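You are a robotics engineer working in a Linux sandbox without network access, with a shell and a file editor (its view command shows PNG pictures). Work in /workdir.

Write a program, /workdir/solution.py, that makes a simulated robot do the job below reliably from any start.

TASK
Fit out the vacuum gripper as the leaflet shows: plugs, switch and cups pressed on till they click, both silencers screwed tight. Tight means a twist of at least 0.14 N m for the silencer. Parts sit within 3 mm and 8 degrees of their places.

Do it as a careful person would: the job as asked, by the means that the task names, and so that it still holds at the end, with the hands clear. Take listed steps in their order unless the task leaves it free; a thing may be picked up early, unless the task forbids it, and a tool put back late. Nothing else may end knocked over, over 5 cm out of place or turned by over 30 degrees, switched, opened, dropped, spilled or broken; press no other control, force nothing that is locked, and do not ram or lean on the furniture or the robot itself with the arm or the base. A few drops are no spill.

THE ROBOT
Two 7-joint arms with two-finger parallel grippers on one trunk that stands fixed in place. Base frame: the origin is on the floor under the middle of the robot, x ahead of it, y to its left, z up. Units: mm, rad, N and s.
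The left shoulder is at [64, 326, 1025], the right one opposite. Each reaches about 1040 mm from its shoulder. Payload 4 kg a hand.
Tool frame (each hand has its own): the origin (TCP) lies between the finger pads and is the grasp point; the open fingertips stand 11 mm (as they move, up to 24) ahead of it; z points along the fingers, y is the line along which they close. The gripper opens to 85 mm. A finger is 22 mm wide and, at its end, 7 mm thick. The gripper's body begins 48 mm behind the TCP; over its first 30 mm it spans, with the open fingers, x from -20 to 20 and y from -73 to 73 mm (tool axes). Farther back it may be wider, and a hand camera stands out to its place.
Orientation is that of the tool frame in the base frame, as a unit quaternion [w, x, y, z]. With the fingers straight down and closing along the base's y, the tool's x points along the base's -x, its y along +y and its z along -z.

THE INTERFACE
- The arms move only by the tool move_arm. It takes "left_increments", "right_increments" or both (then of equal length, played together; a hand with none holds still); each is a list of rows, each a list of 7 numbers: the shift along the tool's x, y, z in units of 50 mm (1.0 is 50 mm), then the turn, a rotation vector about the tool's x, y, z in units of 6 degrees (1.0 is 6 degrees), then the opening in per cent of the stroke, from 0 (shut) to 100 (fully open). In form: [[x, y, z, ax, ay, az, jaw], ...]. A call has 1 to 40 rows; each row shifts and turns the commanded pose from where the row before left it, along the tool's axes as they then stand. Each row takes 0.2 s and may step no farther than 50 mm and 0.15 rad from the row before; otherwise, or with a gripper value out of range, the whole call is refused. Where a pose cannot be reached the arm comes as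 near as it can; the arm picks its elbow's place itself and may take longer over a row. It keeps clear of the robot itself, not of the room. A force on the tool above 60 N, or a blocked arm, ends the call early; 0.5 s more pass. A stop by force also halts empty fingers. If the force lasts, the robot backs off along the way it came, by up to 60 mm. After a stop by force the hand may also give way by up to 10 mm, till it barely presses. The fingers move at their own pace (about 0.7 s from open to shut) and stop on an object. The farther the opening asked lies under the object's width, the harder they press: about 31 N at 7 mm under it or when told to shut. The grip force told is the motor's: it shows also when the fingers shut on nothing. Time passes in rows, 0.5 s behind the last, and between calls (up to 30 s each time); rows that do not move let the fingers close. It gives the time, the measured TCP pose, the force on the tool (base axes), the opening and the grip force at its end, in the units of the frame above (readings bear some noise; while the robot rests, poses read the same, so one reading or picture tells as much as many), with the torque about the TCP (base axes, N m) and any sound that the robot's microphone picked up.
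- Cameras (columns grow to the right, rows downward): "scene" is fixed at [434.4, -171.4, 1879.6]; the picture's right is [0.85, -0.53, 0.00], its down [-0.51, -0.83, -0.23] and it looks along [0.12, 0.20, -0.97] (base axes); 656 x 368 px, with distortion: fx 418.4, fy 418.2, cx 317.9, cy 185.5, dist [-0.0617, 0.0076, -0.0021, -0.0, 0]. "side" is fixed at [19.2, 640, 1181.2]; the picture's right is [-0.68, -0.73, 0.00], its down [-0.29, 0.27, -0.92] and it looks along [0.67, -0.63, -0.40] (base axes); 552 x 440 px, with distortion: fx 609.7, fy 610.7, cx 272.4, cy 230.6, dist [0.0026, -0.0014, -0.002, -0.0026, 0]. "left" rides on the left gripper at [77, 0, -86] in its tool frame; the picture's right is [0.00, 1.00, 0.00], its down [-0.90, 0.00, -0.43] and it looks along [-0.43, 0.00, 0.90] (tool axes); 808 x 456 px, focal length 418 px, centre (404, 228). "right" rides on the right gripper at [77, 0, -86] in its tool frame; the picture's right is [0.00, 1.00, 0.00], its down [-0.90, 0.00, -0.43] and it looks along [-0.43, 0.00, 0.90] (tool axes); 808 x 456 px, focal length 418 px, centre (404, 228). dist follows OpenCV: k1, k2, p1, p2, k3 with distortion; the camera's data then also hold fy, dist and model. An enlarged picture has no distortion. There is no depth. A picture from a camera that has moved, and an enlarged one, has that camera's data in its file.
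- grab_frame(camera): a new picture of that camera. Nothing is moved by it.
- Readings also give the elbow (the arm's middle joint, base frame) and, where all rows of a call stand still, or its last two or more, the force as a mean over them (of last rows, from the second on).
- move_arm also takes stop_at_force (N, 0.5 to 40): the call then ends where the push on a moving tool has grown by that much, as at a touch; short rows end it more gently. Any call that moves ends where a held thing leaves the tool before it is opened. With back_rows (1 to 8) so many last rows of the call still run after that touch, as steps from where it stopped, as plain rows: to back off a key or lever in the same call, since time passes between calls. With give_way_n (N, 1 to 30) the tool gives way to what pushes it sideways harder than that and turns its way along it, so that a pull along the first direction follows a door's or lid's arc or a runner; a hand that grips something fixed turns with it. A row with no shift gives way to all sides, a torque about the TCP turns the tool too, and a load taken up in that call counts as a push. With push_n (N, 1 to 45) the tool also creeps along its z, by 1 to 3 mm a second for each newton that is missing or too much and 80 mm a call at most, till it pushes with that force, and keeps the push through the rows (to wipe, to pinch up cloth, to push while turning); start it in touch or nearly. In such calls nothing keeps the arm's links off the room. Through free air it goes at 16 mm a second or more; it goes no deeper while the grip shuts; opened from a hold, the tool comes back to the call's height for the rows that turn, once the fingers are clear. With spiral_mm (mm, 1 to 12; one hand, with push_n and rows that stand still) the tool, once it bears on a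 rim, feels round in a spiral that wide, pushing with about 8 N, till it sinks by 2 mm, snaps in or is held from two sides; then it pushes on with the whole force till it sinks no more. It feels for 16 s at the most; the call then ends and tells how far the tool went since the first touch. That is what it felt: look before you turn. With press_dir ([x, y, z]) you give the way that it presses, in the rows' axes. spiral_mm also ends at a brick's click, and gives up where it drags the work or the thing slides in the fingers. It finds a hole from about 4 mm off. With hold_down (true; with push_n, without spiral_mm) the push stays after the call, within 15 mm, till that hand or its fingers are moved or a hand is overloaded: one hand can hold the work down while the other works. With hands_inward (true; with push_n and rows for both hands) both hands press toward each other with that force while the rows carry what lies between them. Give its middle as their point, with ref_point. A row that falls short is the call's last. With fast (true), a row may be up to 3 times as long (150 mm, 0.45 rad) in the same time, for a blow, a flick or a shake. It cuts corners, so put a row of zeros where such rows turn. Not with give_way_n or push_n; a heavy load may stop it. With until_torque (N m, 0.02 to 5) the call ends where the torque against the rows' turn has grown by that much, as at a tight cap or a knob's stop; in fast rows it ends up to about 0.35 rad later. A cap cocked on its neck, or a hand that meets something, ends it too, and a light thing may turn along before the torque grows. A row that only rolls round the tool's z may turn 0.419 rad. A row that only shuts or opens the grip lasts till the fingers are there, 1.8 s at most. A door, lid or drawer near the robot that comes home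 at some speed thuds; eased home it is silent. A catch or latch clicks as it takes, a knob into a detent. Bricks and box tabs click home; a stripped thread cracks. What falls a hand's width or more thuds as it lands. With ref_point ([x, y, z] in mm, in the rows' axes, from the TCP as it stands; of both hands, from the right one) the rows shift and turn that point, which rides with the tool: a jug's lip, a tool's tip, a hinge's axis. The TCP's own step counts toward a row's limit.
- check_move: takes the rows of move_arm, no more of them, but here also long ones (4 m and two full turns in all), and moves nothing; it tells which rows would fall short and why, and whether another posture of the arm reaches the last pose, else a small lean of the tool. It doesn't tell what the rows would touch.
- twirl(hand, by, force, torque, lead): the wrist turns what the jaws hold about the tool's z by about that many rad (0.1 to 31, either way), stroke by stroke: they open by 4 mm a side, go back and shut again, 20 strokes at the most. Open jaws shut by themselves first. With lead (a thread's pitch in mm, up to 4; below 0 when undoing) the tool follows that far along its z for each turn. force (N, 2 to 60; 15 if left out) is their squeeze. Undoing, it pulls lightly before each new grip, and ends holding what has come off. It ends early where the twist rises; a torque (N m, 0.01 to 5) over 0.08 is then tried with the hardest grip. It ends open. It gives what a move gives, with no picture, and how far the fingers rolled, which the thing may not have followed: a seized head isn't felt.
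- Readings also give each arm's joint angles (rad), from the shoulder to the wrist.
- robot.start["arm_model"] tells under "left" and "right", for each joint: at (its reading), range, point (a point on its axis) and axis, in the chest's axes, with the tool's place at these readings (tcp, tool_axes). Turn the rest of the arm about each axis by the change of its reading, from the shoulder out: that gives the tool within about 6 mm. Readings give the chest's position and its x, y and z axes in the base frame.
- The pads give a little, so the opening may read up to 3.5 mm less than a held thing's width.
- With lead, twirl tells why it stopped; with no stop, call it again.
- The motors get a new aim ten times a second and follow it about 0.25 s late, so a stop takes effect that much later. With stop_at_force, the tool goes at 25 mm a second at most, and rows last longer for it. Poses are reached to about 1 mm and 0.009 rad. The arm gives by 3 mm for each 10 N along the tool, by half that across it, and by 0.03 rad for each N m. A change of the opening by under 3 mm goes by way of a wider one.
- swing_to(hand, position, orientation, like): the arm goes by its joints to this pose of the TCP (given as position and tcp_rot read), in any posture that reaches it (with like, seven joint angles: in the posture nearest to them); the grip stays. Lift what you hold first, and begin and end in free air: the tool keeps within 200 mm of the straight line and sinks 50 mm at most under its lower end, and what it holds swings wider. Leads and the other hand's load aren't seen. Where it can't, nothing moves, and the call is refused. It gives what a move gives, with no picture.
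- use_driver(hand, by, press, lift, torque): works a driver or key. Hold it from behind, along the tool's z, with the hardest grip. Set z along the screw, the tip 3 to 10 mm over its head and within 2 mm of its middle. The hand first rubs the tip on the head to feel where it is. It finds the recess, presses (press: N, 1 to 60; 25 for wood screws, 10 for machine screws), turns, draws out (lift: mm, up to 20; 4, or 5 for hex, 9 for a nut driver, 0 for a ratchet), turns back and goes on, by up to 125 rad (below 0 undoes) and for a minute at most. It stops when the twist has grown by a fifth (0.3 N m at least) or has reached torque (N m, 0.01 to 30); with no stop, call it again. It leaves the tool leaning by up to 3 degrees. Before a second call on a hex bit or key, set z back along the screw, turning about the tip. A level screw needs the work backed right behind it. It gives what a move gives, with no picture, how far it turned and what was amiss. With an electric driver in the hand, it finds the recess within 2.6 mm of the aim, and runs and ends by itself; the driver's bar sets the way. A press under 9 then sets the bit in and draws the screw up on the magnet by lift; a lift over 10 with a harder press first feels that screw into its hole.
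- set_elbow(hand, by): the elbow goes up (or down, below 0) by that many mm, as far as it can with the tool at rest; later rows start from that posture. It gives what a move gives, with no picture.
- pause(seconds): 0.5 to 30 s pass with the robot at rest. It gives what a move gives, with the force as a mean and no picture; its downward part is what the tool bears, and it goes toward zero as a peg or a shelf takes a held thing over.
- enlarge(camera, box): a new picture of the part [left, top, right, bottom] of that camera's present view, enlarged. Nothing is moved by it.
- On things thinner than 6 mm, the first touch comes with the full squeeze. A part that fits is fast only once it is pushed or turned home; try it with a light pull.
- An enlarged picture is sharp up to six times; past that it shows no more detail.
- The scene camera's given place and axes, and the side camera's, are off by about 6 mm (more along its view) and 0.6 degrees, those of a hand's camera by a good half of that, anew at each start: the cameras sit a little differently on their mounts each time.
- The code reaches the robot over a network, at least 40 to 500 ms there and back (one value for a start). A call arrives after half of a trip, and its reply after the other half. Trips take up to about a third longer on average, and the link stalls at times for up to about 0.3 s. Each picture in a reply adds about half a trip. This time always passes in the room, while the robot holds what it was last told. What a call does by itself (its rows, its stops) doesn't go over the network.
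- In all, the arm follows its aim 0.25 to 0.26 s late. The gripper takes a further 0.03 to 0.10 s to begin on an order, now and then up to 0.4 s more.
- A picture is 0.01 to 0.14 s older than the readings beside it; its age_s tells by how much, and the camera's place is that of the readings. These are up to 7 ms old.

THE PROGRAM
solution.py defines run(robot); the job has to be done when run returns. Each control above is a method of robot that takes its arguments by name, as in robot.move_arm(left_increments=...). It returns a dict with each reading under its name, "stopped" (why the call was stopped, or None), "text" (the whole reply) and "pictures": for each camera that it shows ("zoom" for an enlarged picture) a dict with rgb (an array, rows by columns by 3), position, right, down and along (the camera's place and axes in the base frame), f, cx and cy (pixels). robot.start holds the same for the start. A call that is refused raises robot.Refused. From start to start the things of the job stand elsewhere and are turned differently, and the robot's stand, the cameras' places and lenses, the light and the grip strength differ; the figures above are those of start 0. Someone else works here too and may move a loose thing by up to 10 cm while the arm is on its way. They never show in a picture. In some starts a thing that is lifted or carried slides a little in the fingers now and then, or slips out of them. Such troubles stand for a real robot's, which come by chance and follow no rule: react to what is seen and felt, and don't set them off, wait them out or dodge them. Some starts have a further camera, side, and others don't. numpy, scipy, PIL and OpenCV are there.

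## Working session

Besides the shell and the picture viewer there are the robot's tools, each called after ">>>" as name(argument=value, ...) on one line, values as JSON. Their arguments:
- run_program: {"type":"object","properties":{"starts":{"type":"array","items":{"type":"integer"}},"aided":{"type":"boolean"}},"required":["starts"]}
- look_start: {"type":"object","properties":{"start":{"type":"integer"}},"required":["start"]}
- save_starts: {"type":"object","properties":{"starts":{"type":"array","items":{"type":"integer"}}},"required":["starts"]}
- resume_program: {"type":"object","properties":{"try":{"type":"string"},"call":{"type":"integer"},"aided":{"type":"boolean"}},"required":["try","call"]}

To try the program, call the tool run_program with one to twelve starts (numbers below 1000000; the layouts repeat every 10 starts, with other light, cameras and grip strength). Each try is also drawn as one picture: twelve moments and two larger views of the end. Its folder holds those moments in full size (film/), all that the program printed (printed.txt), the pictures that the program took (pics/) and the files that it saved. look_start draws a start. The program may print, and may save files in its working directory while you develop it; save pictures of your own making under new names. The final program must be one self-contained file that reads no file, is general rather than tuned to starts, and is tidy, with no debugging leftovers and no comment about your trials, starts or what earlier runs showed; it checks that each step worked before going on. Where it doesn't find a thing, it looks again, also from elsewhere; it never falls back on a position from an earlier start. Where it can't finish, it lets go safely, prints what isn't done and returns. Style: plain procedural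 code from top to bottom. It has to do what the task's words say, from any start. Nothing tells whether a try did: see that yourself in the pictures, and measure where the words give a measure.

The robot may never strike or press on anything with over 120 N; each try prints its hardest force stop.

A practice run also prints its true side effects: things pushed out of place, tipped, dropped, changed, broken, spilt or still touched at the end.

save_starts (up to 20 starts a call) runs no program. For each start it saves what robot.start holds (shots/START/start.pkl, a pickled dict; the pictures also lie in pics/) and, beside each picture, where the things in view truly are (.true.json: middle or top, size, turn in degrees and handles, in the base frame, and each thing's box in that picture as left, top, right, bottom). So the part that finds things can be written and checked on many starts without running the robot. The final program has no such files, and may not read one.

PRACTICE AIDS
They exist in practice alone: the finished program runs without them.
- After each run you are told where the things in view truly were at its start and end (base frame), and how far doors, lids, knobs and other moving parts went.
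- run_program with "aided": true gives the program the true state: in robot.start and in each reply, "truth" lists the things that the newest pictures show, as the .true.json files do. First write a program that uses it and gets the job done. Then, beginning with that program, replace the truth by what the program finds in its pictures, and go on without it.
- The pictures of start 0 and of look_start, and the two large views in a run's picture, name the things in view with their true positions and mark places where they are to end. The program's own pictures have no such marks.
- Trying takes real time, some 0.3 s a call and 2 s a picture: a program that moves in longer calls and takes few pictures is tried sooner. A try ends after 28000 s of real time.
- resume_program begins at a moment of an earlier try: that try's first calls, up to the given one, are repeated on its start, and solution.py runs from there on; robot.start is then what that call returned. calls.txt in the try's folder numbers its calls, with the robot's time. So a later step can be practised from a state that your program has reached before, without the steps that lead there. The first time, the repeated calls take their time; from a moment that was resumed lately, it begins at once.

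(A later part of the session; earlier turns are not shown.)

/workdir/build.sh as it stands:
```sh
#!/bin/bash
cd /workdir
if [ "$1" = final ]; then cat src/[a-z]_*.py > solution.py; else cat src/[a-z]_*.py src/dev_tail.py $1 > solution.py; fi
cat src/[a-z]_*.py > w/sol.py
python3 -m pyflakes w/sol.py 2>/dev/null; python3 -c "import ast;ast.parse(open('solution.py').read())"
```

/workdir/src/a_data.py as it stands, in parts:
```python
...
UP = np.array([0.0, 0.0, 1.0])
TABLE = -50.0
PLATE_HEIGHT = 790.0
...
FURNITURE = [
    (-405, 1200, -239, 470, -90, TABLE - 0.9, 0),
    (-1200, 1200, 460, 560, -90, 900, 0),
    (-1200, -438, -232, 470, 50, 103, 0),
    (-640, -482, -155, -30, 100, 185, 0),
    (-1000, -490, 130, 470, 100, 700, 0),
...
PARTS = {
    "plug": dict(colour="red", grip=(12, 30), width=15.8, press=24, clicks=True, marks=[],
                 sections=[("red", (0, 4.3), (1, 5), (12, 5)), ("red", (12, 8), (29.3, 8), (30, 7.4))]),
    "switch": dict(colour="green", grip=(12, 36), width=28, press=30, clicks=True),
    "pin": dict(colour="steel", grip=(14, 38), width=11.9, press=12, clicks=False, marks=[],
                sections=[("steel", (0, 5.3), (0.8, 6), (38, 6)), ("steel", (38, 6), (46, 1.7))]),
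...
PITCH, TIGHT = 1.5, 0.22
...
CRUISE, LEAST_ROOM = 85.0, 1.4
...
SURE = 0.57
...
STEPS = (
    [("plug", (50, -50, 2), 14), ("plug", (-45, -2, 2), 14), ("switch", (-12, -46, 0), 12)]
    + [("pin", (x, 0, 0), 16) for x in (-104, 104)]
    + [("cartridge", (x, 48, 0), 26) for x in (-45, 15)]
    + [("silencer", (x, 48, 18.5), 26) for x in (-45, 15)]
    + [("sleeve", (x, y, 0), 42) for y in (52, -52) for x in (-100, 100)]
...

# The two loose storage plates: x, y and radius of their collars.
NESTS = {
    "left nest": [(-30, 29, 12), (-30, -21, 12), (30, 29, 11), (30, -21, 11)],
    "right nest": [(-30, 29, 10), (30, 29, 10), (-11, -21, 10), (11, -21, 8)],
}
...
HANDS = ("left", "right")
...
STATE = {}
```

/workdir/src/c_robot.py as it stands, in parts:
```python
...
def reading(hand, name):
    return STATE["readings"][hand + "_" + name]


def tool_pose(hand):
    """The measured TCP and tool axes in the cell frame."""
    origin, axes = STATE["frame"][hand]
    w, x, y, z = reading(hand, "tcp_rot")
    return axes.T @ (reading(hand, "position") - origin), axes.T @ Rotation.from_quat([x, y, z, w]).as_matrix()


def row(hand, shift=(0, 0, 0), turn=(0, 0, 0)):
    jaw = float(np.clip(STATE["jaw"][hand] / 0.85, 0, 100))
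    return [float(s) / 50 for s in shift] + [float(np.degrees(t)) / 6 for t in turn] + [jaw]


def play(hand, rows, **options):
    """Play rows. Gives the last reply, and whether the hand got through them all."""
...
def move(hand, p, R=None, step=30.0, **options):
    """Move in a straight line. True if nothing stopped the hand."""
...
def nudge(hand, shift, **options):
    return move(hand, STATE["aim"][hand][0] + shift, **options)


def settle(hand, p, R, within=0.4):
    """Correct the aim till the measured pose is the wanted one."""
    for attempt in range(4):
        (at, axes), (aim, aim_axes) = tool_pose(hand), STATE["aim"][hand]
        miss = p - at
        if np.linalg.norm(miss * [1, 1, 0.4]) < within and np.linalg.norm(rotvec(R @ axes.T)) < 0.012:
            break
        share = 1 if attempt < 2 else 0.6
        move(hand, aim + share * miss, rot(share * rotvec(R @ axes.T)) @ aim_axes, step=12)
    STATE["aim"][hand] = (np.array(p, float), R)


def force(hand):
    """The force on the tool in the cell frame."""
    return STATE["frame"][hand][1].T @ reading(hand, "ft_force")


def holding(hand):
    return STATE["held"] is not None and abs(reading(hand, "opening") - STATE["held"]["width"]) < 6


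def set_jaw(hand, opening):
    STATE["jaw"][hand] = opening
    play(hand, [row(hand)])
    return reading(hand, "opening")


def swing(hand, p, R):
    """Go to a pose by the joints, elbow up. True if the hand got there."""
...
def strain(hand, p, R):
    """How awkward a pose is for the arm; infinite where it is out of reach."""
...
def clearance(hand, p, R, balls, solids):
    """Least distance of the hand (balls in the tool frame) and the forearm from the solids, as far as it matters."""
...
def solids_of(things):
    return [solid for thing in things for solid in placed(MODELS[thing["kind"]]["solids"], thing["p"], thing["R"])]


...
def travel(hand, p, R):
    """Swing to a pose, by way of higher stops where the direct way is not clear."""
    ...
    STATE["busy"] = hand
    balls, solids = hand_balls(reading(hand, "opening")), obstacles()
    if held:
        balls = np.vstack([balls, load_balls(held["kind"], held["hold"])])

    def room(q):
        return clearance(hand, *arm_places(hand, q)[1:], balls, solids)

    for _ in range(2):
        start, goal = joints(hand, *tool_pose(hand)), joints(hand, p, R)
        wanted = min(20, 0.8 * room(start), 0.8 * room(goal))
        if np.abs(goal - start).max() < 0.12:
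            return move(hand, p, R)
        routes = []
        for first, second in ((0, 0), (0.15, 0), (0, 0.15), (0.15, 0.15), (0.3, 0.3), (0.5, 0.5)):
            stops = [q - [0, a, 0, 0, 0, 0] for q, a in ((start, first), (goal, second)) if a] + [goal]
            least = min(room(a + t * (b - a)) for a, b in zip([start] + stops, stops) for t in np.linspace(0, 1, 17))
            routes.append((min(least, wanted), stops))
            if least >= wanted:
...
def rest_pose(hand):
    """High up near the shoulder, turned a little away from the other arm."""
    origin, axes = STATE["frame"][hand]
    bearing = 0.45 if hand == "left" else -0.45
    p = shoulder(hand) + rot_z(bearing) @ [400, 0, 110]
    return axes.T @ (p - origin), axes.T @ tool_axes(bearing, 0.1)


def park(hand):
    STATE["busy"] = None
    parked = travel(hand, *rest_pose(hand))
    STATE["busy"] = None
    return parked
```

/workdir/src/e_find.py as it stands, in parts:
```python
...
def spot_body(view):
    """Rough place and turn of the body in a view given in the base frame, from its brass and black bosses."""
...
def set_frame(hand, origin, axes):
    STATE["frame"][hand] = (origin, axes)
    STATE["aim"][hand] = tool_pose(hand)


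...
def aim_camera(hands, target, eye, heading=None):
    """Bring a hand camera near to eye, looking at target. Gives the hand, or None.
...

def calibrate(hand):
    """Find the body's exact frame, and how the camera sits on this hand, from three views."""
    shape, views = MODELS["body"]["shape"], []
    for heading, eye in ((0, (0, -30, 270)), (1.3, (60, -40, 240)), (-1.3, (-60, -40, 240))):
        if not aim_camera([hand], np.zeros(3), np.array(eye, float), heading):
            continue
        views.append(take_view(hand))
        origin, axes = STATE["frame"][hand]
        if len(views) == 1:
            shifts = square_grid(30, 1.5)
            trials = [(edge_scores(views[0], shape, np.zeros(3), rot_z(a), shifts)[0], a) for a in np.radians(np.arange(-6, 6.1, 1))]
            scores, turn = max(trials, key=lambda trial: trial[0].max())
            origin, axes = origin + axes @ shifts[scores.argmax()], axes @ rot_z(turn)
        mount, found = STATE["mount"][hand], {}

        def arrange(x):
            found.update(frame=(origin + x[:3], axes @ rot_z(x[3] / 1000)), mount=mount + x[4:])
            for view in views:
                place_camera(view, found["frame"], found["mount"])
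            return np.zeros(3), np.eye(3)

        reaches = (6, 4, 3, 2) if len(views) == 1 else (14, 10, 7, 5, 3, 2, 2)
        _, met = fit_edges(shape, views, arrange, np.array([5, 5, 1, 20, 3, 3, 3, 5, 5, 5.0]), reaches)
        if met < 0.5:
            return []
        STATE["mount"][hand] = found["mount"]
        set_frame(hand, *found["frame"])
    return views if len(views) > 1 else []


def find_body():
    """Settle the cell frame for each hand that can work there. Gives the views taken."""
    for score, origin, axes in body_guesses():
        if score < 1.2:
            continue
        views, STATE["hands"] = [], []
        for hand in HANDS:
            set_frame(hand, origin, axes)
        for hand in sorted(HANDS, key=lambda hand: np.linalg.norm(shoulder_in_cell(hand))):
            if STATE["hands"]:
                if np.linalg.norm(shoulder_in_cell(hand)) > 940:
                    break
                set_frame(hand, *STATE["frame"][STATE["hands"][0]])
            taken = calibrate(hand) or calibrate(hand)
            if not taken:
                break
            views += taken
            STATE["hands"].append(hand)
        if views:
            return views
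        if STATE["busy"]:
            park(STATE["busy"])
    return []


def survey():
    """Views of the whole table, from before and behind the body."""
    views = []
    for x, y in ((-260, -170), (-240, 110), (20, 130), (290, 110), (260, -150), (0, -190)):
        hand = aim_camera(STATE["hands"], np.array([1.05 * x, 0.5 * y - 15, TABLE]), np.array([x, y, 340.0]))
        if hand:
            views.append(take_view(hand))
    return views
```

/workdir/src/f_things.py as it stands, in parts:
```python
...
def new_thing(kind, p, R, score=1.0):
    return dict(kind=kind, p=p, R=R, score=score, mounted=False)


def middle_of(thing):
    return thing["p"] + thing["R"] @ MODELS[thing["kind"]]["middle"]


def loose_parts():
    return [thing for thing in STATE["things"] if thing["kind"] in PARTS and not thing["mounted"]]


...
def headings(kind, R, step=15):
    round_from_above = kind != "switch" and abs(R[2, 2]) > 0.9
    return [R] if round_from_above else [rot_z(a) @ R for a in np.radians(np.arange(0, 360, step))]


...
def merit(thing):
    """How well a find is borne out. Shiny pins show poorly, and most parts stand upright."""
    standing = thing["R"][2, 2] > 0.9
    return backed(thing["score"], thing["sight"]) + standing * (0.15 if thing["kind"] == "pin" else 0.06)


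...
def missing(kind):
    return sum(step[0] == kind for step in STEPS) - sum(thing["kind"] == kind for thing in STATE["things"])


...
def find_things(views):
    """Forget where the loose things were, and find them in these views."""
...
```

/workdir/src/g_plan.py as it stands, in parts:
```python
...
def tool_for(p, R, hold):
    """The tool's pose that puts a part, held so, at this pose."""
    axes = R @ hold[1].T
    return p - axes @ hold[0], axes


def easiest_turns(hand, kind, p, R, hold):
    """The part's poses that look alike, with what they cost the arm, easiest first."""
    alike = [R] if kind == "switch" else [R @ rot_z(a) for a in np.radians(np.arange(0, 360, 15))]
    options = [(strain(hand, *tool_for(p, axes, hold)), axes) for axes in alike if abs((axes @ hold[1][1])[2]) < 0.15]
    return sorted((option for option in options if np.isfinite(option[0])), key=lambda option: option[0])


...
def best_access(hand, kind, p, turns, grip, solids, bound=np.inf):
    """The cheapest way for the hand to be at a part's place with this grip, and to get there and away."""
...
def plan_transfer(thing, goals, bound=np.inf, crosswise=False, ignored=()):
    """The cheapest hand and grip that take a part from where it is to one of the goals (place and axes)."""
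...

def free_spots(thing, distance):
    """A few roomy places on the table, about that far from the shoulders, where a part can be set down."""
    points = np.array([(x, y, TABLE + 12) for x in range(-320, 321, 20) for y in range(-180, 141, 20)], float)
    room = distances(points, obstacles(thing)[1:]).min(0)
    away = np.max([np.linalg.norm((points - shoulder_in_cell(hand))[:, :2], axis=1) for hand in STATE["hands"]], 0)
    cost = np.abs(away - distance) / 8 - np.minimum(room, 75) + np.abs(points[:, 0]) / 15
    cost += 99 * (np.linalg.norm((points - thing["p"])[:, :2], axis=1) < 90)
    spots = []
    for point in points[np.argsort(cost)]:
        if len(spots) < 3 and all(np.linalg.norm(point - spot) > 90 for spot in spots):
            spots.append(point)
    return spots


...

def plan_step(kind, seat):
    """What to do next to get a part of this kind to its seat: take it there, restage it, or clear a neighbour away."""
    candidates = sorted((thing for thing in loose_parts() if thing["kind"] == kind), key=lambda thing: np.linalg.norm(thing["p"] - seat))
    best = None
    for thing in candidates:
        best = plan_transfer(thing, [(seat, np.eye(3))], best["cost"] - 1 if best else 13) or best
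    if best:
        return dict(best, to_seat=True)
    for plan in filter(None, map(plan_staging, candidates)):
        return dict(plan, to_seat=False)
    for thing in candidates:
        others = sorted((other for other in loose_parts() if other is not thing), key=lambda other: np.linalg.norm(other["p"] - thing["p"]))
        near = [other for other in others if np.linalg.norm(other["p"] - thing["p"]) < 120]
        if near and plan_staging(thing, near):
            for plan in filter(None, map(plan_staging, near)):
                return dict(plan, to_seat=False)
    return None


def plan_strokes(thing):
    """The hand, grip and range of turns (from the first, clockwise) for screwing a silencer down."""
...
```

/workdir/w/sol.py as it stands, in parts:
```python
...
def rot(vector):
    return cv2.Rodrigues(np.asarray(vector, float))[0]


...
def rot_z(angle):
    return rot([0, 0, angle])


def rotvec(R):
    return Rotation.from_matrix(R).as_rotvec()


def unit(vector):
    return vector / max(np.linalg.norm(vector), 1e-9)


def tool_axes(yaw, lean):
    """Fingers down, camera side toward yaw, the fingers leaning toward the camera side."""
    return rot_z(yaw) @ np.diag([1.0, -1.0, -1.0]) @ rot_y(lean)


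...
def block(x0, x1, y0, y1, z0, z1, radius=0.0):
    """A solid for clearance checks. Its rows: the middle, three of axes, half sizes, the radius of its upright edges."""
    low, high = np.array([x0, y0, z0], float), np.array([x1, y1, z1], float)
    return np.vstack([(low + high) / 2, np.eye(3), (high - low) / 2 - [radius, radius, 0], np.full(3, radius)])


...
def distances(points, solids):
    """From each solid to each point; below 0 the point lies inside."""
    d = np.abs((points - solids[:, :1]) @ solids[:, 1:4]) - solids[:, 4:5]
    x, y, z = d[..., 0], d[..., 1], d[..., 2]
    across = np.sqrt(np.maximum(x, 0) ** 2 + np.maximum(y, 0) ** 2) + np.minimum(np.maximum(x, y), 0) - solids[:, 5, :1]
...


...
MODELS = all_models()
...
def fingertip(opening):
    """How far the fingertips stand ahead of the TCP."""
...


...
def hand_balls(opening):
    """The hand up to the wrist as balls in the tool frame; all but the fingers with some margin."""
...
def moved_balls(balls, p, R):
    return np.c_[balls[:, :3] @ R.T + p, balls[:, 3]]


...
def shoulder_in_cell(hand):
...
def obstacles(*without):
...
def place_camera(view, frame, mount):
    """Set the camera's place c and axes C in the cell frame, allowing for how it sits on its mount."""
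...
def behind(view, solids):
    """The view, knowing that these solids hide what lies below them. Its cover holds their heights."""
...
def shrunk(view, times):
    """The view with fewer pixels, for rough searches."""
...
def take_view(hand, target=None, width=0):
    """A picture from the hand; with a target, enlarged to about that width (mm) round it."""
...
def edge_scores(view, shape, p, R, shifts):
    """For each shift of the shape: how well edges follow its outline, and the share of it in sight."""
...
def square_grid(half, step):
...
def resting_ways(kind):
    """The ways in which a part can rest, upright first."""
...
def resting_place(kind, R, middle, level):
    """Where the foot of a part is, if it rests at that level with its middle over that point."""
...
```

```bash
cd /workdir && python3 - <<'EOF'
s=open('src/g_plan.py').read()
a=s.index('def free_spots'); b=s.index('def plan_step')
s=s[:a]+'''def free_spots(thing, distance, count):
    """Roomy places on the table, about that far from the shoulders, where a part can be set down; each with the arm's bearing."""
    points = np.array([(x, y, TABLE + 12) for x in range(-320, 421, 20) for y in range(-160, 141, 20)], float)
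    room = distances(points, obstacles(thing)[1:]).min(0)
    shoulders = [shoulder_in_cell(hand) for hand in STATE["hands"]]
    away = np.max([np.linalg.norm((points - at)[:, :2], axis=1) for at in shoulders], 0)
    cost = np.abs(away - distance) / 8 - np.minimum(room, 75) + np.abs(points[:, 0]) / 15
    cost += 99 * (np.linalg.norm((points - thing["p"])[:, :2], axis=1) < 90) + 99 * (room < 30)
    spots = []
    for point in points[np.argsort(cost)]:
        if len(spots) < count and all(np.linalg.norm(point - spot) > 80 for spot, _ in spots):
            outward = point - min(shoulders, key=lambda at: np.linalg.norm(at - point))
            spots.append((point, np.arctan2(outward[1], outward[0])))
    return spots


def upright_goals(thing):
    """Poses in which a part stands free on the table."""
    kind = thing["kind"]
    turns = np.radians(np.arange(0, 360, 45 if kind == "switch" else 360))
    return [(resting_place(kind, R, spot, TABLE), R) for spot, bearing in free_spots(thing, 560, 3) for R in map(rot_z, bearing + turns)]


def lying_goals(thing):
    """Poses in which a part lies on the table with its top toward the arm, so that a slanting grip can stand it up."""
    kind, onward = thing["kind"], upright_goals(thing)
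    ways = [way for way in resting_ways(kind) if abs(way[2, 2]) < 0.9]
    for (spot, bearing), turn, way in itertools.product(free_spots(thing, 620, 10), (0, 0.6, -0.6), ways):
        R = rot_z(bearing + turn + np.pi - np.arctan2(way[1, 2], way[0, 2])) @ way
        p = resting_place(kind, R, spot, TABLE)
        if plan_transfer(dict(thing, p=p, R=R), onward, 9, ignored=[thing]):
            yield p, R


def plan_staging(thing, ignored=()):
    """A plan to stand a part up in a free place, or else to lay it down so that it can be stood up."""
    plan = plan_transfer(thing, upright_goals(thing), ignored=ignored)
    if not plan and thing["R"][2, 2] < 0.9:
        for goal in itertools.islice(lying_goals(thing), 6):
            plan = plan_transfer(thing, [goal], crosswise=True, ignored=ignored)
            if plan:
                break
    return plan


'''+s[b:]
open('src/g_plan.py','w').write(s)
EOF
./build.sh && cd w && (timeout 560 python3 t6.py 0 8 1 > o1 2>&1 & timeout 560 python3 t6.py 5 6 9 4 7 > o2 2>&1; wait; cat o1 o2)
```

```text
0 101s plug r c4.6 (0, 30) at[206. 207.] y89 l30 o12 9s
   plug r c7.8 (0, -38) at[ 454. -152.] y119 l-38 o12 25s
   STAGE switch r c1.2 (1, -90) at[308.   8.] y-118 l0 o12 2s ->[  11. -144.  -36.] z[ 0.5 -0.9  0. ]
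   STAGE switch l c3.3 (3, 20) at[  11. -144.] y-61 l-70 o12 2s ->[ 120. -160.  -50.] z[0. 0. 1.]
   screw ('left', (0, 30), (1.6), 13)
   screw ('right', (0, 20), (1.6), 13)
8 31s STAGE switch r c7.5 (3, -45) at[231. -28.] y-178 l45 o6 2s ->[320.   0. -50.] z[0. 0. 1.]
   screw ('right', (0, 0), (3.7), 2)
   screw ('right', (0, 0), (3.7), 2)
1 51s plug r c5.2 (0, -34) at[ 392. -139.] y74 l-33 o12 29s
   screw ('right', (0, 0), (3.7), 1)
   screw ('right', (0, 0), (3.7), 1)
5 54s STAGE pin r c8.2 (0, -110) at[-263.  -21.] y-84 l-20 o5 12s ->[418. 154. -44.] z[-0.8 -0.6  0. ]
   STAGE pin r c8.0 (0, 45) at[418. 154.] y-142 l-45 o11 2s ->[  0. 140. -50.] z[0. 0. 1.]
   STAGE cartridge r c2.4 (0, 90) at[-273. -171.] y-173 l-1 o12 9s ->[-180.  146.  -43.] z[ 0. -1.  0.]
   STAGE cartridge r c6.3 (0, 52) at[-180.  146.] y-89 l-38 o12 2s ->[240. 140. -50.] z[0. 0. 1.]
   screw ('right', (0, 0), (3.7), 1)
   screw ('right', (0, 0), (3.7), 1)
6 39s STAGE switch r c0.3 (2, -90) at[ 209. -116.] y81 l0 o12 4s ->[-207.  136.  -29.] z[ 0.4 -0.9  0. ]
   screw ('right', (0, 0), (3.7), 2)
   screw ('right', (0, 0), (3.7), 2)
9 34s screw ('right', (0, 0), (3.7), 1)
   screw ('right', (0, 0), (3.7), 2)
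4 31s pin r c1.7 (0, 10) at[-148.   49.] y164 l10 o11 10s
   screw ('right', (0, 0), (3.7), 1)
   screw ('right', (0, 0), (3.7), 1)
7 24s screw ('right', (0, 0), (3.7), 1)
   screw ('right', (0, 0), (3.7), 1)
```

```bash
cd /workdir && python3 - <<'EOF'
s=open('src/g_plan.py').read()
s=s.replace('''    options = [(strain(hand, *tool_for(p, axes, hold)), axes) for axes in alike if abs((axes @ hold[1][1])[2]) < 0.15]
''','''    options = [(strain(hand, *tool_for(p, axes, hold)) + 10 * max(0, 0.65 + (axes @ hold[1][2])[2]), axes)
               for axes in alike if abs((axes @ hold[1][1])[2]) < 0.15 and (axes @ hold[1][2])[2] < -0.5]
''')
open('src/g_plan.py','w').write(s)

s=open('src/e_find.py').read()
s=s.replace('''    for _ in range(2):
        yield spot_body(make_view(call("grab_frame", camera="scene")["pictures"]["scene"]))
''','''    yield spot_body(make_view(STATE["robot"].start["pictures"]["scene"]))
    yield spot_body(make_view(call("grab_frame", camera="scene")["pictures"]["scene"]))
''')
a=s.index('def calibrate(hand):'); b=s.index('def find_body')
s=s[:a]+'''def fit_frame(hand, views, reaches):
    """Fit the body's frame, and how the camera sits on this hand, to that hand's views. True if they agree."""
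    origin, axes = STATE["frame"][hand]

    def frame(x):
        return np.r_[origin[:2] + x[:2], PLATE_HEIGHT + x[2]], axes @ rot_z(x[3] / 1000)

    def arrange(x):
        for view in views:
            place_camera(view, frame(x), x[4:])
        return np.zeros(3), np.eye(3)

    x = np.r_[0, 0, origin[2] - PLATE_HEIGHT, 0, STATE["mount"][hand]]
    x, met = fit_edges(MODELS["body"]["shape"], views, arrange, [5, 5, 0.7, 20, 3, 3, 3, 5, 5, 5], reaches, x)
    if met > 0.5:
        STATE["mount"][hand] = x[4:]
        set_frame(hand, *frame(x))
    for view in views:
        place_camera(view, STATE["frame"][hand], STATE["mount"][hand])
    return met > 0.5


def calibrate(hand):
    """Look at the body from several sides, and fit this hand's frame to it. Gives the views."""
    views = []
    for heading, eye in ((0, (0, -30, 270)), (0.8, (150, -60, 230)), (-0.8, (-150, -60, 230)), (-1.5, (0, -90, 200))):
        if not aim_camera([hand], np.zeros(3), np.array(eye, float), heading):
            continue
        views.append(take_view(hand))
        if len(views) == 1:
            (origin, axes), shifts = STATE["frame"][hand], square_grid(30, 1.5)
            trials = [(edge_scores(views[0], MODELS["body"]["shape"], np.zeros(3), R, shifts)[0], R) for R in map(rot_z, np.radians(np.arange(-6, 7)))]
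            score, R = max(trials, key=lambda trial: trial[0].max())
            set_frame(hand, origin + axes @ shifts[score.argmax()], axes @ R)
        if not fit_frame(hand, views, (6, 4, 3, 2) if len(views) == 1 else (14, 10, 7, 5, 3, 2, 2)):
            return []
    return views if len(views) > 1 else []


'''+s[b:]
s=s[:s.index('def survey():')].rstrip()+'\n'
open('src/e_find.py','w').write(s)

s=open('src/f_things.py').read()
s+='''

def survey(views, refit=False):
    """Look over the whole table and find the loose things; from further places if some are missing or doubtful."""
    views = list(views)
    for places in VIEWPOINTS:
        for eye, target in places:
            hand = aim_camera(STATE["hands"], np.array([*target, TABLE]), np.array(eye, float))
            if hand:
                views.append(take_view(hand))
        for hand in STATE["hands"] if refit else ():
            fit_frame(hand, [view for view in views if view["hand"] == hand], (4, 3, 2, 2))
        find_things(views)
        if not any(map(missing, PARTS)) and all(merit(thing) > SURE for thing in loose_parts()):
            break
'''
open('src/f_things.py','w').write(s)

s=open('src/a_data.py').read()
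s=s.replace('''# The two loose storage plates''','''# Rounds of places for the hand camera, each with the point of the table that it looks at.
VIEWPOINTS = [
    [((-260, -170, 340), (-275, -100)), ((-240, 110, 340), (-250, 40)), ((20, 130, 340), (20, 50)),
     ((290, 110, 340), (330, 20)), ((260, -150, 340), (275, -90)), ((0, -190, 340), (0, -110))],
    [((170, -170, 220), (400, -150)), ((420, 40, 260), (440, -100)), ((400, 120, 300), (450, 150)), ((150, 130, 260), (150, 150)),
     ((-120, 130, 260), (-140, 150)), ((-290, -20, 270), (-330, 0)), ((-150, -150, 240), (-170, -140))],
]

# The two loose storage plates''')
open('src/a_data.py','w').write(s)

s=open('src/c_robot.py').read()
s=s.replace('''def settle(''','''def follow(hand, poses, **options):
    return all(move(hand, p, R, **options) for p, R in poses)


def settle(''')
s=s.replace('''def holding(hand):''','''def rest(hand):
    """Stand still for a moment, so that force and torque read as means."""
    play(hand, [row(hand)] * 3)


def holding(hand):''')
open('src/c_robot.py','w').write(s)
EOF
cat > src/h_work.py <<'EOF'


# ---------------------------------------------------------------- taking a part

def forget(thing):
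    """A part isn't where it was thought to be: the table has to be looked over anew."""
    STATE["things"] = [other for other in STATE["things"] if other is not thing]
    STATE["stale"] = True
    if STATE["held"] is thing:
        STATE["held"] = None


def among_others(view, thing):
    """The view, knowing what else may hide this thing."""
    others = [other for other in STATE["things"] if other is not thing and other is not STATE["held"]]
    furniture = [block(*limits) for limits in FURNITURE if TABLE < limits[5] < 300]
    near = [other for other in others if other["kind"] in PARTS and np.linalg.norm(other["p"] - thing["p"]) < 120]
    return behind(view, furniture + MODELS["body"]["solids"] + solids_of(near + [other for other in others if other["kind"] in NESTS]))


def neighbours_stay(view, thing):
    """Whether the other loose things round this one still stand where they were."""
    for other in STATE["things"]:
        if other is not thing and not other["mounted"] and np.linalg.norm(other["p"] - thing["p"]) < (180 if other["kind"] in PARTS else 400):
            score, sight = scores(other["kind"], [among_others(view, other)], other["p"], other["R"], square_grid(4, 1))
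            if sight.mean() > (0.7 if other["kind"] in PARTS else 0.3) and score.max() < 0.35 * other["score"]:
                return False
    return True


def found_again(view, thing):
    """Correct a loose part's pose from a close view. False if it isn't there."""
    view, kind = among_others(view, thing), thing["kind"]
    rough, shifts = shrunk(view, max(1, view["f"] / np.linalg.norm(view["c"] - thing["p"]) / 1.5)), square_grid(8, 1)
    trials = []
    for R in [thing["R"]] if len(headings(kind, thing["R"])) == 1 else [rot_z(a) @ thing["R"] for a in (0, 0.12, -0.12, 0.24, -0.24)]:
        p = middle_of(thing) - R @ MODELS[kind]["middle"]
        score = scores(kind, [rough], p, R, shifts)[0] - 0.005 * np.linalg.norm(shifts, axis=1)
        trials.append(dict(thing, p=p + shifts[score.argmax()], R=R, score=score.max()))
    seen = refined(max(trials, key=lambda trial: trial["score"]), [view], (6, 4, 3, 2))
    if seen["score"] < 0.25 or seen["sight"] < 0.2:
        return False
    thing.update(p=seen["p"], R=seen["R"])
    return True


def leave(hand, way):
    """Take the hand out along the part of this way that lies above it."""
    STATE["aim"][hand] = (tool_pose(hand)[0], STATE["aim"][hand][1])
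    return follow(hand, [pose for pose in way if pose[0][2] > tool_pose(hand)[0][2]], step=15)


def pick(plan):
    """Take a part as planned, and lift it. True if the hand holds it."""
    hand, thing, grip, access = plan["hand"], plan["thing"], plan["grip"], plan["pick"]
    way, spin = access["way"], thing["R"].T @ access["part_axes"]
    set_jaw(hand, access["opening"])
    if not travel(hand, *way[-1]):
        STATE["stale"] = True
        return False
    outward = unit(way[0][0] - access["p"])
    height = (MODELS[thing["kind"]]["points"] @ thing["R"][2]).max() + thing["p"][2]
    lowest = moved_balls(hand_balls(access["opening"]), access["p"], access["R"])[:, 2].min()
    above = outward * min((height + 6 - lowest) / outward[2], np.linalg.norm(way[0][0] - access["p"]))
    for close in (False, True):
        view = take_view(hand, middle_of(thing), 110) if close else take_view(hand)
        if not (found_again(view, thing) and (close or STATE["fresh"] or neighbours_stay(view, thing))):
            STATE["doubts"].append(view)
            STATE["stale"] = True
            leave(hand, way)
            return False
        p, R = tool_for(thing["p"], thing["R"] @ spin, grip["hold"])
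        if np.linalg.norm(p - access["p"]) > 2.5 and clearance(hand, p, R, hand_balls(access["opening"]), obstacles(thing)) < LEAST_ROOM / 2:
            leave(hand, way)
            return False
        arrived = follow(hand, [(p + above, R)] if close else way[-2::-1] + [(p + above, R)], stop_at_force=8)
        if arrived and close:
            settle(hand, p + above, R, 0.6)
            arrived = move(hand, p, R, step=4, stop_at_force=8) or np.linalg.norm(tool_pose(hand)[0] - p) < 2
        if not arrived:
            STATE["stale"] = True
            leave(hand, way)
            return False
    STATE.update(fresh=False, doubts=[])
    if abs(set_jaw(hand, 0) - grip["width"]) > 3.5:
        set_jaw(hand, access["opening"])
        leave(hand, way)
        forget(thing)
        return False
    thing.update(hold=grip["hold"], width=grip["width"])
    STATE["held"] = thing
    leave(hand, [(at + p - access["p"], axes) for at, axes in way])
    return still_held(hand)


def still_held(hand):
    """Whether the part is still in the fingers; if not, the hand opens and rises."""
    if holding(hand):
        return True
    if STATE["held"]:
        forget(STATE["held"])
        p, R = tool_pose(hand)
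        if p[0] < 280:
            leave(hand, [(np.r_[p[:2], CRUISE + 30], R)])
        set_jaw(hand, 40)
    return False


def held_pose(hand, hold):
    p, R = tool_pose(hand)
    return p + R @ hold[0], R @ hold[1]


def measure_hold(hand, view):
    """Find how the held part sits in the fingers, where it may have slid or pivoted. Gives how well that fits the view."""
    held = STATE["held"]
    kind, pad = held["kind"], np.array([0, 0, fingertip(held["width"]) - 8])

    def changed(x):
        return pad + rot(x[3:]) @ (held["hold"][0] - pad) + x[:3], rot(x[3:]) @ held["hold"][1]

    def fitted(x, spread, reaches):
        x = fit_edges(MODELS[kind]["shape"], [view], lambda x: held_pose(hand, changed(x)), spread, reaches, x)[0]
        return scores(kind, [view], *held_pose(hand, changed(x)))[0][0], x

    score, x = fitted(None, [1, 0.5, 1, 0.005, 0.02, 0.005], (6, 4, 3, 2))
    rough, slides, trials = shrunk(view, 3), square_grid(14, 1)[:, [0, 2, 1]], []
    for pivot in np.radians(np.arange(-60, 61, 5)):
        values, sight = scores(kind, [rough], *held_pose(hand, changed(np.r_[0, 0, 0, 0, pivot, 0])), slides @ tool_pose(hand)[1].T)
        values = values * np.sqrt(np.minimum(sight / 0.4, 1)) - 0.003 * np.linalg.norm(slides, axis=1) - 0.08 * abs(pivot)
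        trials.append((values.max(), np.r_[slides[values.argmax()], 0, pivot, 0]))
    for _, guess in sorted(trials, key=lambda trial: -trial[0])[:3]:
        other_score, other = fitted(guess, [6, 0.5, 6, 0.01, 0.25, 0.01], (6, 4, 3, 3, 2, 2))
        if other_score - 0.05 > score:
            score, x = other_score - 0.05, other
    held["hold"] = changed(x)
    return score


def body_shift(view, in_front):
    """How far the body seems to lie from its place in this view."""
    view = behind(view, solids_of(in_front + [thing for thing in STATE["things"] if thing["mounted"]]))
    x, _ = fit_edges(MODELS["body"]["shape"], [view], lambda x: (np.r_[x, 0], np.eye(3)), [1.5, 1.5], (9, 6, 4, 3, 2))
    return np.r_[x, 0]


def bring(hand, goal, hover):
    """Carry the held part to that height over a pose, and see there how it sits. Gives the way of access and the view."""
    held = STATE["held"]
    for _ in range(3):
        turns = easiest_turns(hand, held["kind"], *goal, held["hold"])
        access = best_access(hand, held["kind"], goal[0], turns, held, obstacles())
        if not access or not travel(hand, *access["way"][-1]) or not still_held(hand):
            break
        outward = unit(access["way"][0][0] - access["p"])
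        follow(hand, access["way"][-2::-1] + [(access["p"] + outward * hover / outward[2], access["R"])], stop_at_force=5)
        if not still_held(hand):
            break
        view = take_view(hand, held_pose(hand, held["hold"])[0] + 5 * UP, 100)
        measure_hold(hand, view)
        p, R = tool_for(goal[0], access["part_axes"], held["hold"])
        if np.linalg.norm(p - access["p"]) < 3 and np.linalg.norm(rotvec(R @ access["R"].T)) < 0.07:
            return dict(access, p=p, R=R), view
        leave(hand, access["way"])
    still_held(hand)
    return None, None


# ---------------------------------------------------------------- putting a part down or in

def let_go(hand, opening):
    """Take the load off the held part, and open the fingers."""
    for _ in range(4):
        push = force(hand)
        if np.linalg.norm(push) < 2.5:
            break
        nudge(hand, push / [8, 8, 3.5])
    set_jaw(hand, opening)
    STATE["held"] = None


def set_down(hand, goals):
    """Set the held part down on the table, in the first of these poses that the hand can reach."""
    thing = STATE["held"]
    for goal in goals:
        access, _ = bring(hand, goal, 15)
        if not STATE["held"]:
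            return
        if access:
            move(hand, access["p"] + 4 * UP, access["R"], step=4, stop_at_force=4)
            move(hand, access["p"] - 3 * UP, step=0.7, stop_at_force=2.5)
            if still_held(hand):
                p, R = held_pose(hand, thing["hold"])
                let_go(hand, access["opening"])
                thing.update(p=np.r_[p[:2], goal[0][2]], R=access["part_axes"])
                leave(hand, access["way"])
            return
    spot, bearing = free_spots(thing, 560, 1)[0]
    if travel(hand, spot + 150 * UP, tool_axes(bearing, 0)):
        move(hand, spot, step=4, stop_at_force=4)
    let_go(hand, thing["width"] + 14)
    nudge(hand, UP * max(0, CRUISE + 30 - tool_pose(hand)[0][2]))
    forget(thing)


def clicked():
    """Whether the last click heard was that of a part going home."""
    clicks = [sound for sound in STATE["sounds"] if "snap" in sound or "click" in sound or "pop" in sound]
    return bool(clicks) and "pop" not in clicks[-1]


def press_home(hand, part, p, R, depth):
    """Lower the held part into its seat, which is that deep, till the tool is at p. True if it went home."""
    def height():
        return tool_pose(hand)[0][2] - p[2]

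    STATE["sounds"] = []
    if move(hand, p + (depth + 2) * UP, R, step=3, stop_at_force=5):
        settle(hand, p + (depth + 2) * UP, R, 0.3)
        move(hand, p - UP, step=1.5, stop_at_force=4)
    if holding(hand) and not clicked() and height() > depth - 2.5:
        play(hand, [row(hand)] * 2, push_n=10, spiral_mm=3, press_dir=(-R[2]).tolist())
        STATE["aim"][hand] = (tool_pose(hand)[0], R)
    for _ in range(40):
        push = force(hand)
        if clicked() or not holding(hand) or height() > depth - 2.5:
            break
        if not part["clicks"] and height() < 2 and push[2] > 3:
            return True
        if push[2] > part["press"] or height() < -6:
            break
        nudge(hand, np.r_[push[:2] / 10 * (np.linalg.norm(push[:2]) > 2), -1.2])
    return clicked() if part["clicks"] else holding(hand) and height() < 2


def height_in_seat(hand, kind, seat, depth):
    """How high over its seat a part of this kind is seen to sit there; None if there is none."""
    thing = new_thing(kind, seat, np.eye(3))
    view = take_view(hand, seat + 20 * UP, 120)
    rises = np.arange(-3, depth + 3, 0.5)
    shift = body_shift(view, [thing])
    view = behind(view, MODELS["body"]["solids"] + solids_of([other for other in STATE["things"] if other["mounted"]]))
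    score, _ = scores(kind, [view], seat + shift, np.eye(3), np.outer(rises, UP))
    return rises[score.argmax()] if score.max() > 0.3 else None


def mount(hand, seat, depth):
    """Put the held part in its seat. True if it is there and let go."""
    thing = STATE["held"]
    kind, part = thing["kind"], PARTS[thing["kind"]]
    for _ in range(4):
        access, view = bring(hand, (seat, np.eye(3)), depth + 12)
        if not access:
            return False
        p, R = held_pose(hand, thing["hold"])
        shift = body_shift(view, [dict(thing, p=p, R=R)])
        home = press_home(hand, part, access["p"] + shift, access["R"], depth)
        if not home and holding(hand):
            home = not nudge(hand, (depth + 12) * UP, step=2, stop_at_force=12) and part["clicks"]
            if not home and holding(hand):
                continue
        let_go(hand, access["opening"])
        forget_later = not home
        STATE["things"] = [other for other in STATE["things"] if other is not thing]
        move(hand, access["p"] + 30 * UP, access["R"], step=8)
        rise = height_in_seat(hand, kind, seat, depth)
        leave(hand, access["way"])
        if rise is None:
            forget(thing)
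            return False
        thing.update(p=seat + rise * UP, R=np.eye(3), mounted=clicked() if part["clicks"] else rise < 2.5)
        STATE["things"].append(thing)
        if thing["mounted"]:
            thing["p"] = seat
        return thing["mounted"]
    leave(hand, access["way"])
    return False


def fit_part(kind, seat, depth):
    """Get a part of this kind into its seat. Gives it, or None."""
    for _ in range(12):
        if STATE["stale"]:
            survey(STATE["doubts"])
            STATE.update(stale=False, fresh=True)
        plan = plan_step(kind, seat)
        if not plan:
            if STATE["fresh"]:
                return None
            STATE["stale"] = True
        elif pick(plan):
            thing, hand = plan["thing"], plan["hand"]
            if plan["to_seat"] and mount(hand, seat, depth):
                return thing
            if STATE["held"]:
                set_down(hand, itertools.chain([] if plan["to_seat"] else [plan["goal"]], upright_goals(thing)))
    return None


# ---------------------------------------------------------------- screwing

def twist(hand, centre):
    """The torque against a clockwise turn about the upright through centre."""
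    torque = STATE["frame"][hand][1].T @ reading(hand, "wrist_torque")
    return (torque + np.cross(tool_pose(hand)[0] - centre, force(hand)))[2]


def turn_about(hand, centre, angle, lead=0.0, **options):
    """Turn the hand about the upright through centre, rising by lead for each full turn. True if nothing stopped it."""
    p, R = STATE["aim"][hand]
    count = int(np.ceil(abs(angle) / 0.14))

    def pose(a):
        return centre + rot_z(a) @ (p - centre) + UP * lead * a / (2 * np.pi), rot_z(a) @ R

    STATE["aim"][hand] = pose(angle)
    stroke = row(hand, R.T @ (pose(angle / count)[0] - p), R[2] * angle / count)
    return play(hand, [stroke] * count + [row(hand)], **options)[1]


def screw_tight(thing):
    """Screw a silencer down, stroke by stroke, till it is tight."""
    plan = plan_strokes(thing)
    if not plan:
        return False
    hand, grip = plan["hand"], plan["grip"]
    opening, first = grip["width"] + 10, rot_z(plan["first"])
    set_jaw(hand, opening)
    if not travel(hand, *plan["way"][-1]):
        return False
    p, R = tool_for(thing["p"], first, grip["hold"])
    move(hand, p + 25 * UP, R, stop_at_force=8)
    centre = thing["p"] + body_shift(take_view(hand, thing["p"] + 20 * UP, 120), [])
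    tight, turned = False, 0.0
    while not tight and turned < 60:
        p, R = tool_for(centre - UP * PITCH * turned / (2 * np.pi), first, grip["hold"])
        if not move(hand, p, R, step=4, stop_at_force=10):
            break
        settle(hand, p, R, 0.5)
        if abs(set_jaw(hand, 0) - grip["width"]) > 3.5:
            break
        angle = 0.0
        while not tight and angle < plan["sweep"] - 0.05:
            rest(hand)
            load = twist(hand, centre)
            tight = load > TIGHT
            if not tight:
                by = plan["sweep"] - angle if load < 0.06 else 0.02
                turn_about(hand, centre, -min(by, 0.4), PITCH, until_torque=0.1)
                angle = (-rotvec(STATE["aim"][hand][1] @ R.T)[2] + 0.5) % (2 * np.pi) - 0.5
        turned += angle
        set_jaw(hand, opening)
        if not tight:
            turn_about(hand, centre, angle)
    set_jaw(hand, opening)
    thing["p"] = thing["p"] - UP * PITCH * turned / (2 * np.pi)
    p, R = tool_pose(hand)
    leave(hand, [(np.r_[p[:2], plan["way"][-1][0][2]], R)])
    return tight
EOF
cat > src/z_run.py <<'EOF'


# ---------------------------------------------------------------- the job

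def prepare(robot):
    STATE.update(robot=robot, readings=dict(robot.start), sounds=[], things=[], doubts=[], busy=None, held=None, hands=[],
                 stale=False, fresh=True, aim={}, frame={}, jaw=dict.fromkeys(HANDS, 85.0), mount=dict.fromkeys(HANDS, np.zeros(6)))
    for hand in HANDS:
        set_frame(hand, np.zeros(3), np.eye(3))
        p, R = tool_pose(hand)
        move(hand, p + UP * max(0, 1120 - p[2]))
    for hand in HANDS + HANDS:
        if np.linalg.norm(tool_pose(hand)[0] - rest_pose(hand)[0]) > 10:
            swing(hand, *rest_pose(hand))


def run(robot):
    prepare(robot)
    views, steps = find_body(), list(STEPS)
    if views:
        survey(views, refit=True)
    while views and steps:
        kind, seat, mouth = steps[0]
        thing = fit_part(kind, np.array(seat, float), mouth - seat[2])
        if not thing or kind == "silencer" and not screw_tight(thing):
            break
        steps.pop(0)
    if STATE["busy"]:
        park(STATE["busy"])
    print("Not done: " + ", ".join(step[0] for step in steps) if steps else "Done.")
EOF
cat > src/dev_tail.py <<'EOF'


# ================= DEV ONLY =================
import pickle, time, traceback
np.set_printoptions(precision=2, suppress=True, linewidth=200)
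DEVLOG = []
TRACE = []
def tr(*a):
    TRACE.append(' '.join(str(x) for x in a).replace('np.float64', ''))
def note(*a):
    tr('>>', *a)
def short(R): return 'y%.0f l%.0f' % (np.degrees(np.arctan2(R[0, 1], -R[1, 1])), np.degrees(np.arcsin(np.clip(R[2, 0], -1, 1))))
_call = call
def call(control, **kw):
    try:
        r = _call(control, **kw)
    except Exception as e:
        tr('  !!', control, 'refused', str(e)[:300]); raise
    STATE['n'] = STATE.get('n', 0) + 1
    if control in ('move_arm', 'swing_to', 'twirl', 'set_elbow'):
        h = kw.get('hand') or ('left' if 'left_increments' in kw else 'right')
        p, R = tool_pose(h); A = STATE['frame'][h][1]
        o = {k: v for k, v in kw.items() if 'increments' not in k and k not in ('hand', 'position', 'orientation', 'like', 'press_dir')}
        e = {k: (v[:110] if isinstance(v, str) else v) for k, v in r.items() if v is not None and not k.startswith(('left_', 'right_', 'chest', 'text', 'pictures', 'truth', 'stopped in', 'stops so')) and 'allow' not in k and k != 't'}
        if 'stopped' in e: e['stopped'] = e['stopped'].replace('stopped in ', '').replace('the force on the tool changed by as much as was asked', 'TOUCH').split('; the comm')[0]
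        extra = ' dq %s' % np.round(np.array(r[h + '_joint angles']) - kw['like'], 2) if control == 'swing_to' else ' F %s T %s' % (np.round(A.T @ r[h + '_ft_force'], 1), np.round(A.T @ r[h + '_wrist_torque'], 2))
        tr('  #%d t%.1f %s %s' % (STATE['n'], r['t'], control[:2], h[0]), np.round(p, 1), short(R), 'op', r[h + '_opening'], extra, o or '', e or '')
    elif r.get('heard'): tr('  heard', r['heard'])
    return r
_make_view = make_view
def make_view(picture, hand=None):
    v = _make_view(picture, hand)
    v['id'] = len(DEVLOG)
    tr('  view', v['id'], 'call', STATE.get('n'))
    DEVLOG.append(dict(picture={**picture, 'rgb': cv2.imencode('.jpg', picture['rgb'], [cv2.IMWRITE_JPEG_QUALITY, 97, cv2.IMWRITE_JPEG_SAMPLING_FACTOR, cv2.IMWRITE_JPEG_SAMPLING_FACTOR_444])[1]}, hand=hand, n=STATE.get('n'), frame=dict(STATE['frame']), mount=dict(STATE['mount']),
                       readings={k: x for k, x in STATE['readings'].items() if k.startswith(('left_', 'right_')) or k in ('t', 'truth')},
                       things=[dict(t) for t in STATE['things']], held=STATE['held'] and dict(STATE['held']), busy=STATE['busy'], hands=list(STATE['hands'])))
    return v
def true_near(kind, p, hand):
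    o, A = STATE['frame'][hand]; best = None
    for t in STATE['readings'].get('truth') or []:
        if kind in t['name'] and 'centre' in t:
            c = A.T @ (np.array(t['centre']) - o)
            if best is None or np.linalg.norm(c - p) < np.linalg.norm(best[0] - p): best = (c, t.get('tilt'))
    return '' if best is None else 'TRUE-EST %s tilt %s' % (np.round(best[0] - p, 1), best[1])
def wrap(name, after):
    f = globals()[name]
    def g(*a, **k):
        before = STATE.get('held') and dict(STATE['held'])
        r = f(*a, **k)
        try: after(r, before, *a, **k)
        except Exception: tr(traceback.format_exc())
        return r
    globals()[name] = g
_fit_edges = fit_edges
def fit_edges(shape, views, arrange, spread, reaches, x=None):
    x, met = _fit_edges(shape, views, arrange, spread, reaches, x)
    STATE['met'] = met
    if len(spread) == 10: tr('  calib', len(views), x, 'met %.2f' % met)
    return x, met
_refined = refined
def refined(*a, **k):
    STATE['last'] = _refined(*a, **k); return STATE['last']
_scores = scores
def scores(*a, **k):
    STATE['lastscores'] = _scores(*a, **k); return STATE['lastscores']
wrap('spot_body', lambda r, b, v: tr('  spot', r[0], r[1]))
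wrap('find_things', lambda r, b, v: note('things', len(v), 'views; missing', {k: missing(k) for k in PARTS if missing(k)}, ' '.join('%s%s%s:%.2f' % (t['kind'][:3], t['p'][:2].round().astype(int), '' if t['R'][2, 2] > .9 else 'L', merit(t)) for t in STATE['things'] if not t['mounted'])))
wrap('plan_step', lambda r, b, kind, seat: note('PLAN call', STATE['n'], kind, seat, r and (r['thing']['kind'], r['thing']['p'].round(), r['hand'], r['grip']['family'], r['grip']['hold'][0].round(1), 'c%.1f' % r['cost'], 'seat' if r['to_seat'] else 'STAGE %s' % r['goal'][0].round())))
wrap('found_again', lambda r, b, v, t: note('found', r, t['kind'], t['p'].round(1), 'score %.2f sight %.2f' % (STATE['last']['score'], STATE['last']['sight']), true_near(t['kind'], middle_of(t), v['hand'])))
wrap('neighbours_stay', lambda r, b, v, t: r or note('NEIGHBOUR MOVED', STATE['lastscores'][0].max(), STATE['lastscores'][1].mean()))
def _mh(r, b, hand, v):
    t = STATE['held']; p, R = held_pose(hand, t['hold'])
    note('hold score %.2f' % r, 'd', (t['hold'][0] - b['hold'][0]).round(1), 'turn', np.degrees(rotvec(t['hold'][1] @ b['hold'][1].T)).round(1), true_near(t['kind'], p + R @ MODELS[t['kind']]['middle'], hand))
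wrap('measure_hold', _mh)
wrap('body_shift', lambda r, b, *a: note('shift', r[:2], 'met %.2f' % STATE['met']))
wrap('press_home', lambda r, b, hand, part, p, R, depth: note('home', r, 'off', (tool_pose(hand)[0] - p).round(1), STATE['sounds']))
wrap('height_in_seat', lambda r, b, hand, kind, seat, d: note('rise', r, 'score %.2f' % STATE['lastscores'][0].max(), true_near(kind, seat + MODELS[kind]['middle'], hand)))
wrap('twist', lambda r, b, *a: tr('     twist %.3f' % r))
wrap('plan_strokes', lambda r, b, t: note('STROKES call', STATE['n'], r and (r['hand'], r['grip']['family'], r['grip']['hold'][0].round(1), r['sweep'])))
wrap('screw_tight', lambda r, b, t: note('SCREWED', r, t['p']))
wrap('forget', lambda r, b, t: note('FORGET', t['kind']))
wrap('pick', lambda r, b, p: r or note('PICK FAILED'))
wrap('travel', lambda r, b, *a: r or note('TRAVEL FAILED'))
def snapshot():
    STATE['snaps'].append((STATE['n'], pickle.dumps({k: v for k, v in STATE.items() if k not in ('robot', 'snaps', 'doubts', 'readings', 'last', 'lastscores')})))
_fit_part = fit_part
def fit_part(*a):
    snapshot(); return _fit_part(*a)
_screw = screw_tight
def screw_tight(*a):
    snapshot(); return _screw(*a)
_run = run
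def run(robot):
    t0 = time.process_time()
    STATE['snaps'] = []
    try:
        _run(robot)
    except Exception:
        print(traceback.format_exc()[-1500:]); tr(traceback.format_exc())
    finally:
        print('cpu %.0f calls %d views %d t %.0f' % (time.process_time() - t0, STATE.get('n', 0), len(DEVLOG), STATE['readings']['t']), {k: sum(k in x for x in TRACE) for k in ('PLAN call', 'STAGE', 'FORGET', 'FAILED', 'NEIGHBOUR', '>> things', 'spiral_mm', 'home False') if any(k in x for x in TRACE)})
        open('trace.txt', 'w').write('\n'.join(TRACE) + '\n')
        pickle.dump(dict(log=DEVLOG, frame=STATE['frame'], mount=STATE['mount'], snaps=STATE['snaps']), open('log.pkl', 'wb'))
EOF
./build.sh; df -h /workdir | tail -1; du -sh runs
```

```text
/dev/vda        252G  2.0G   80G   3% /
399M	runs
```

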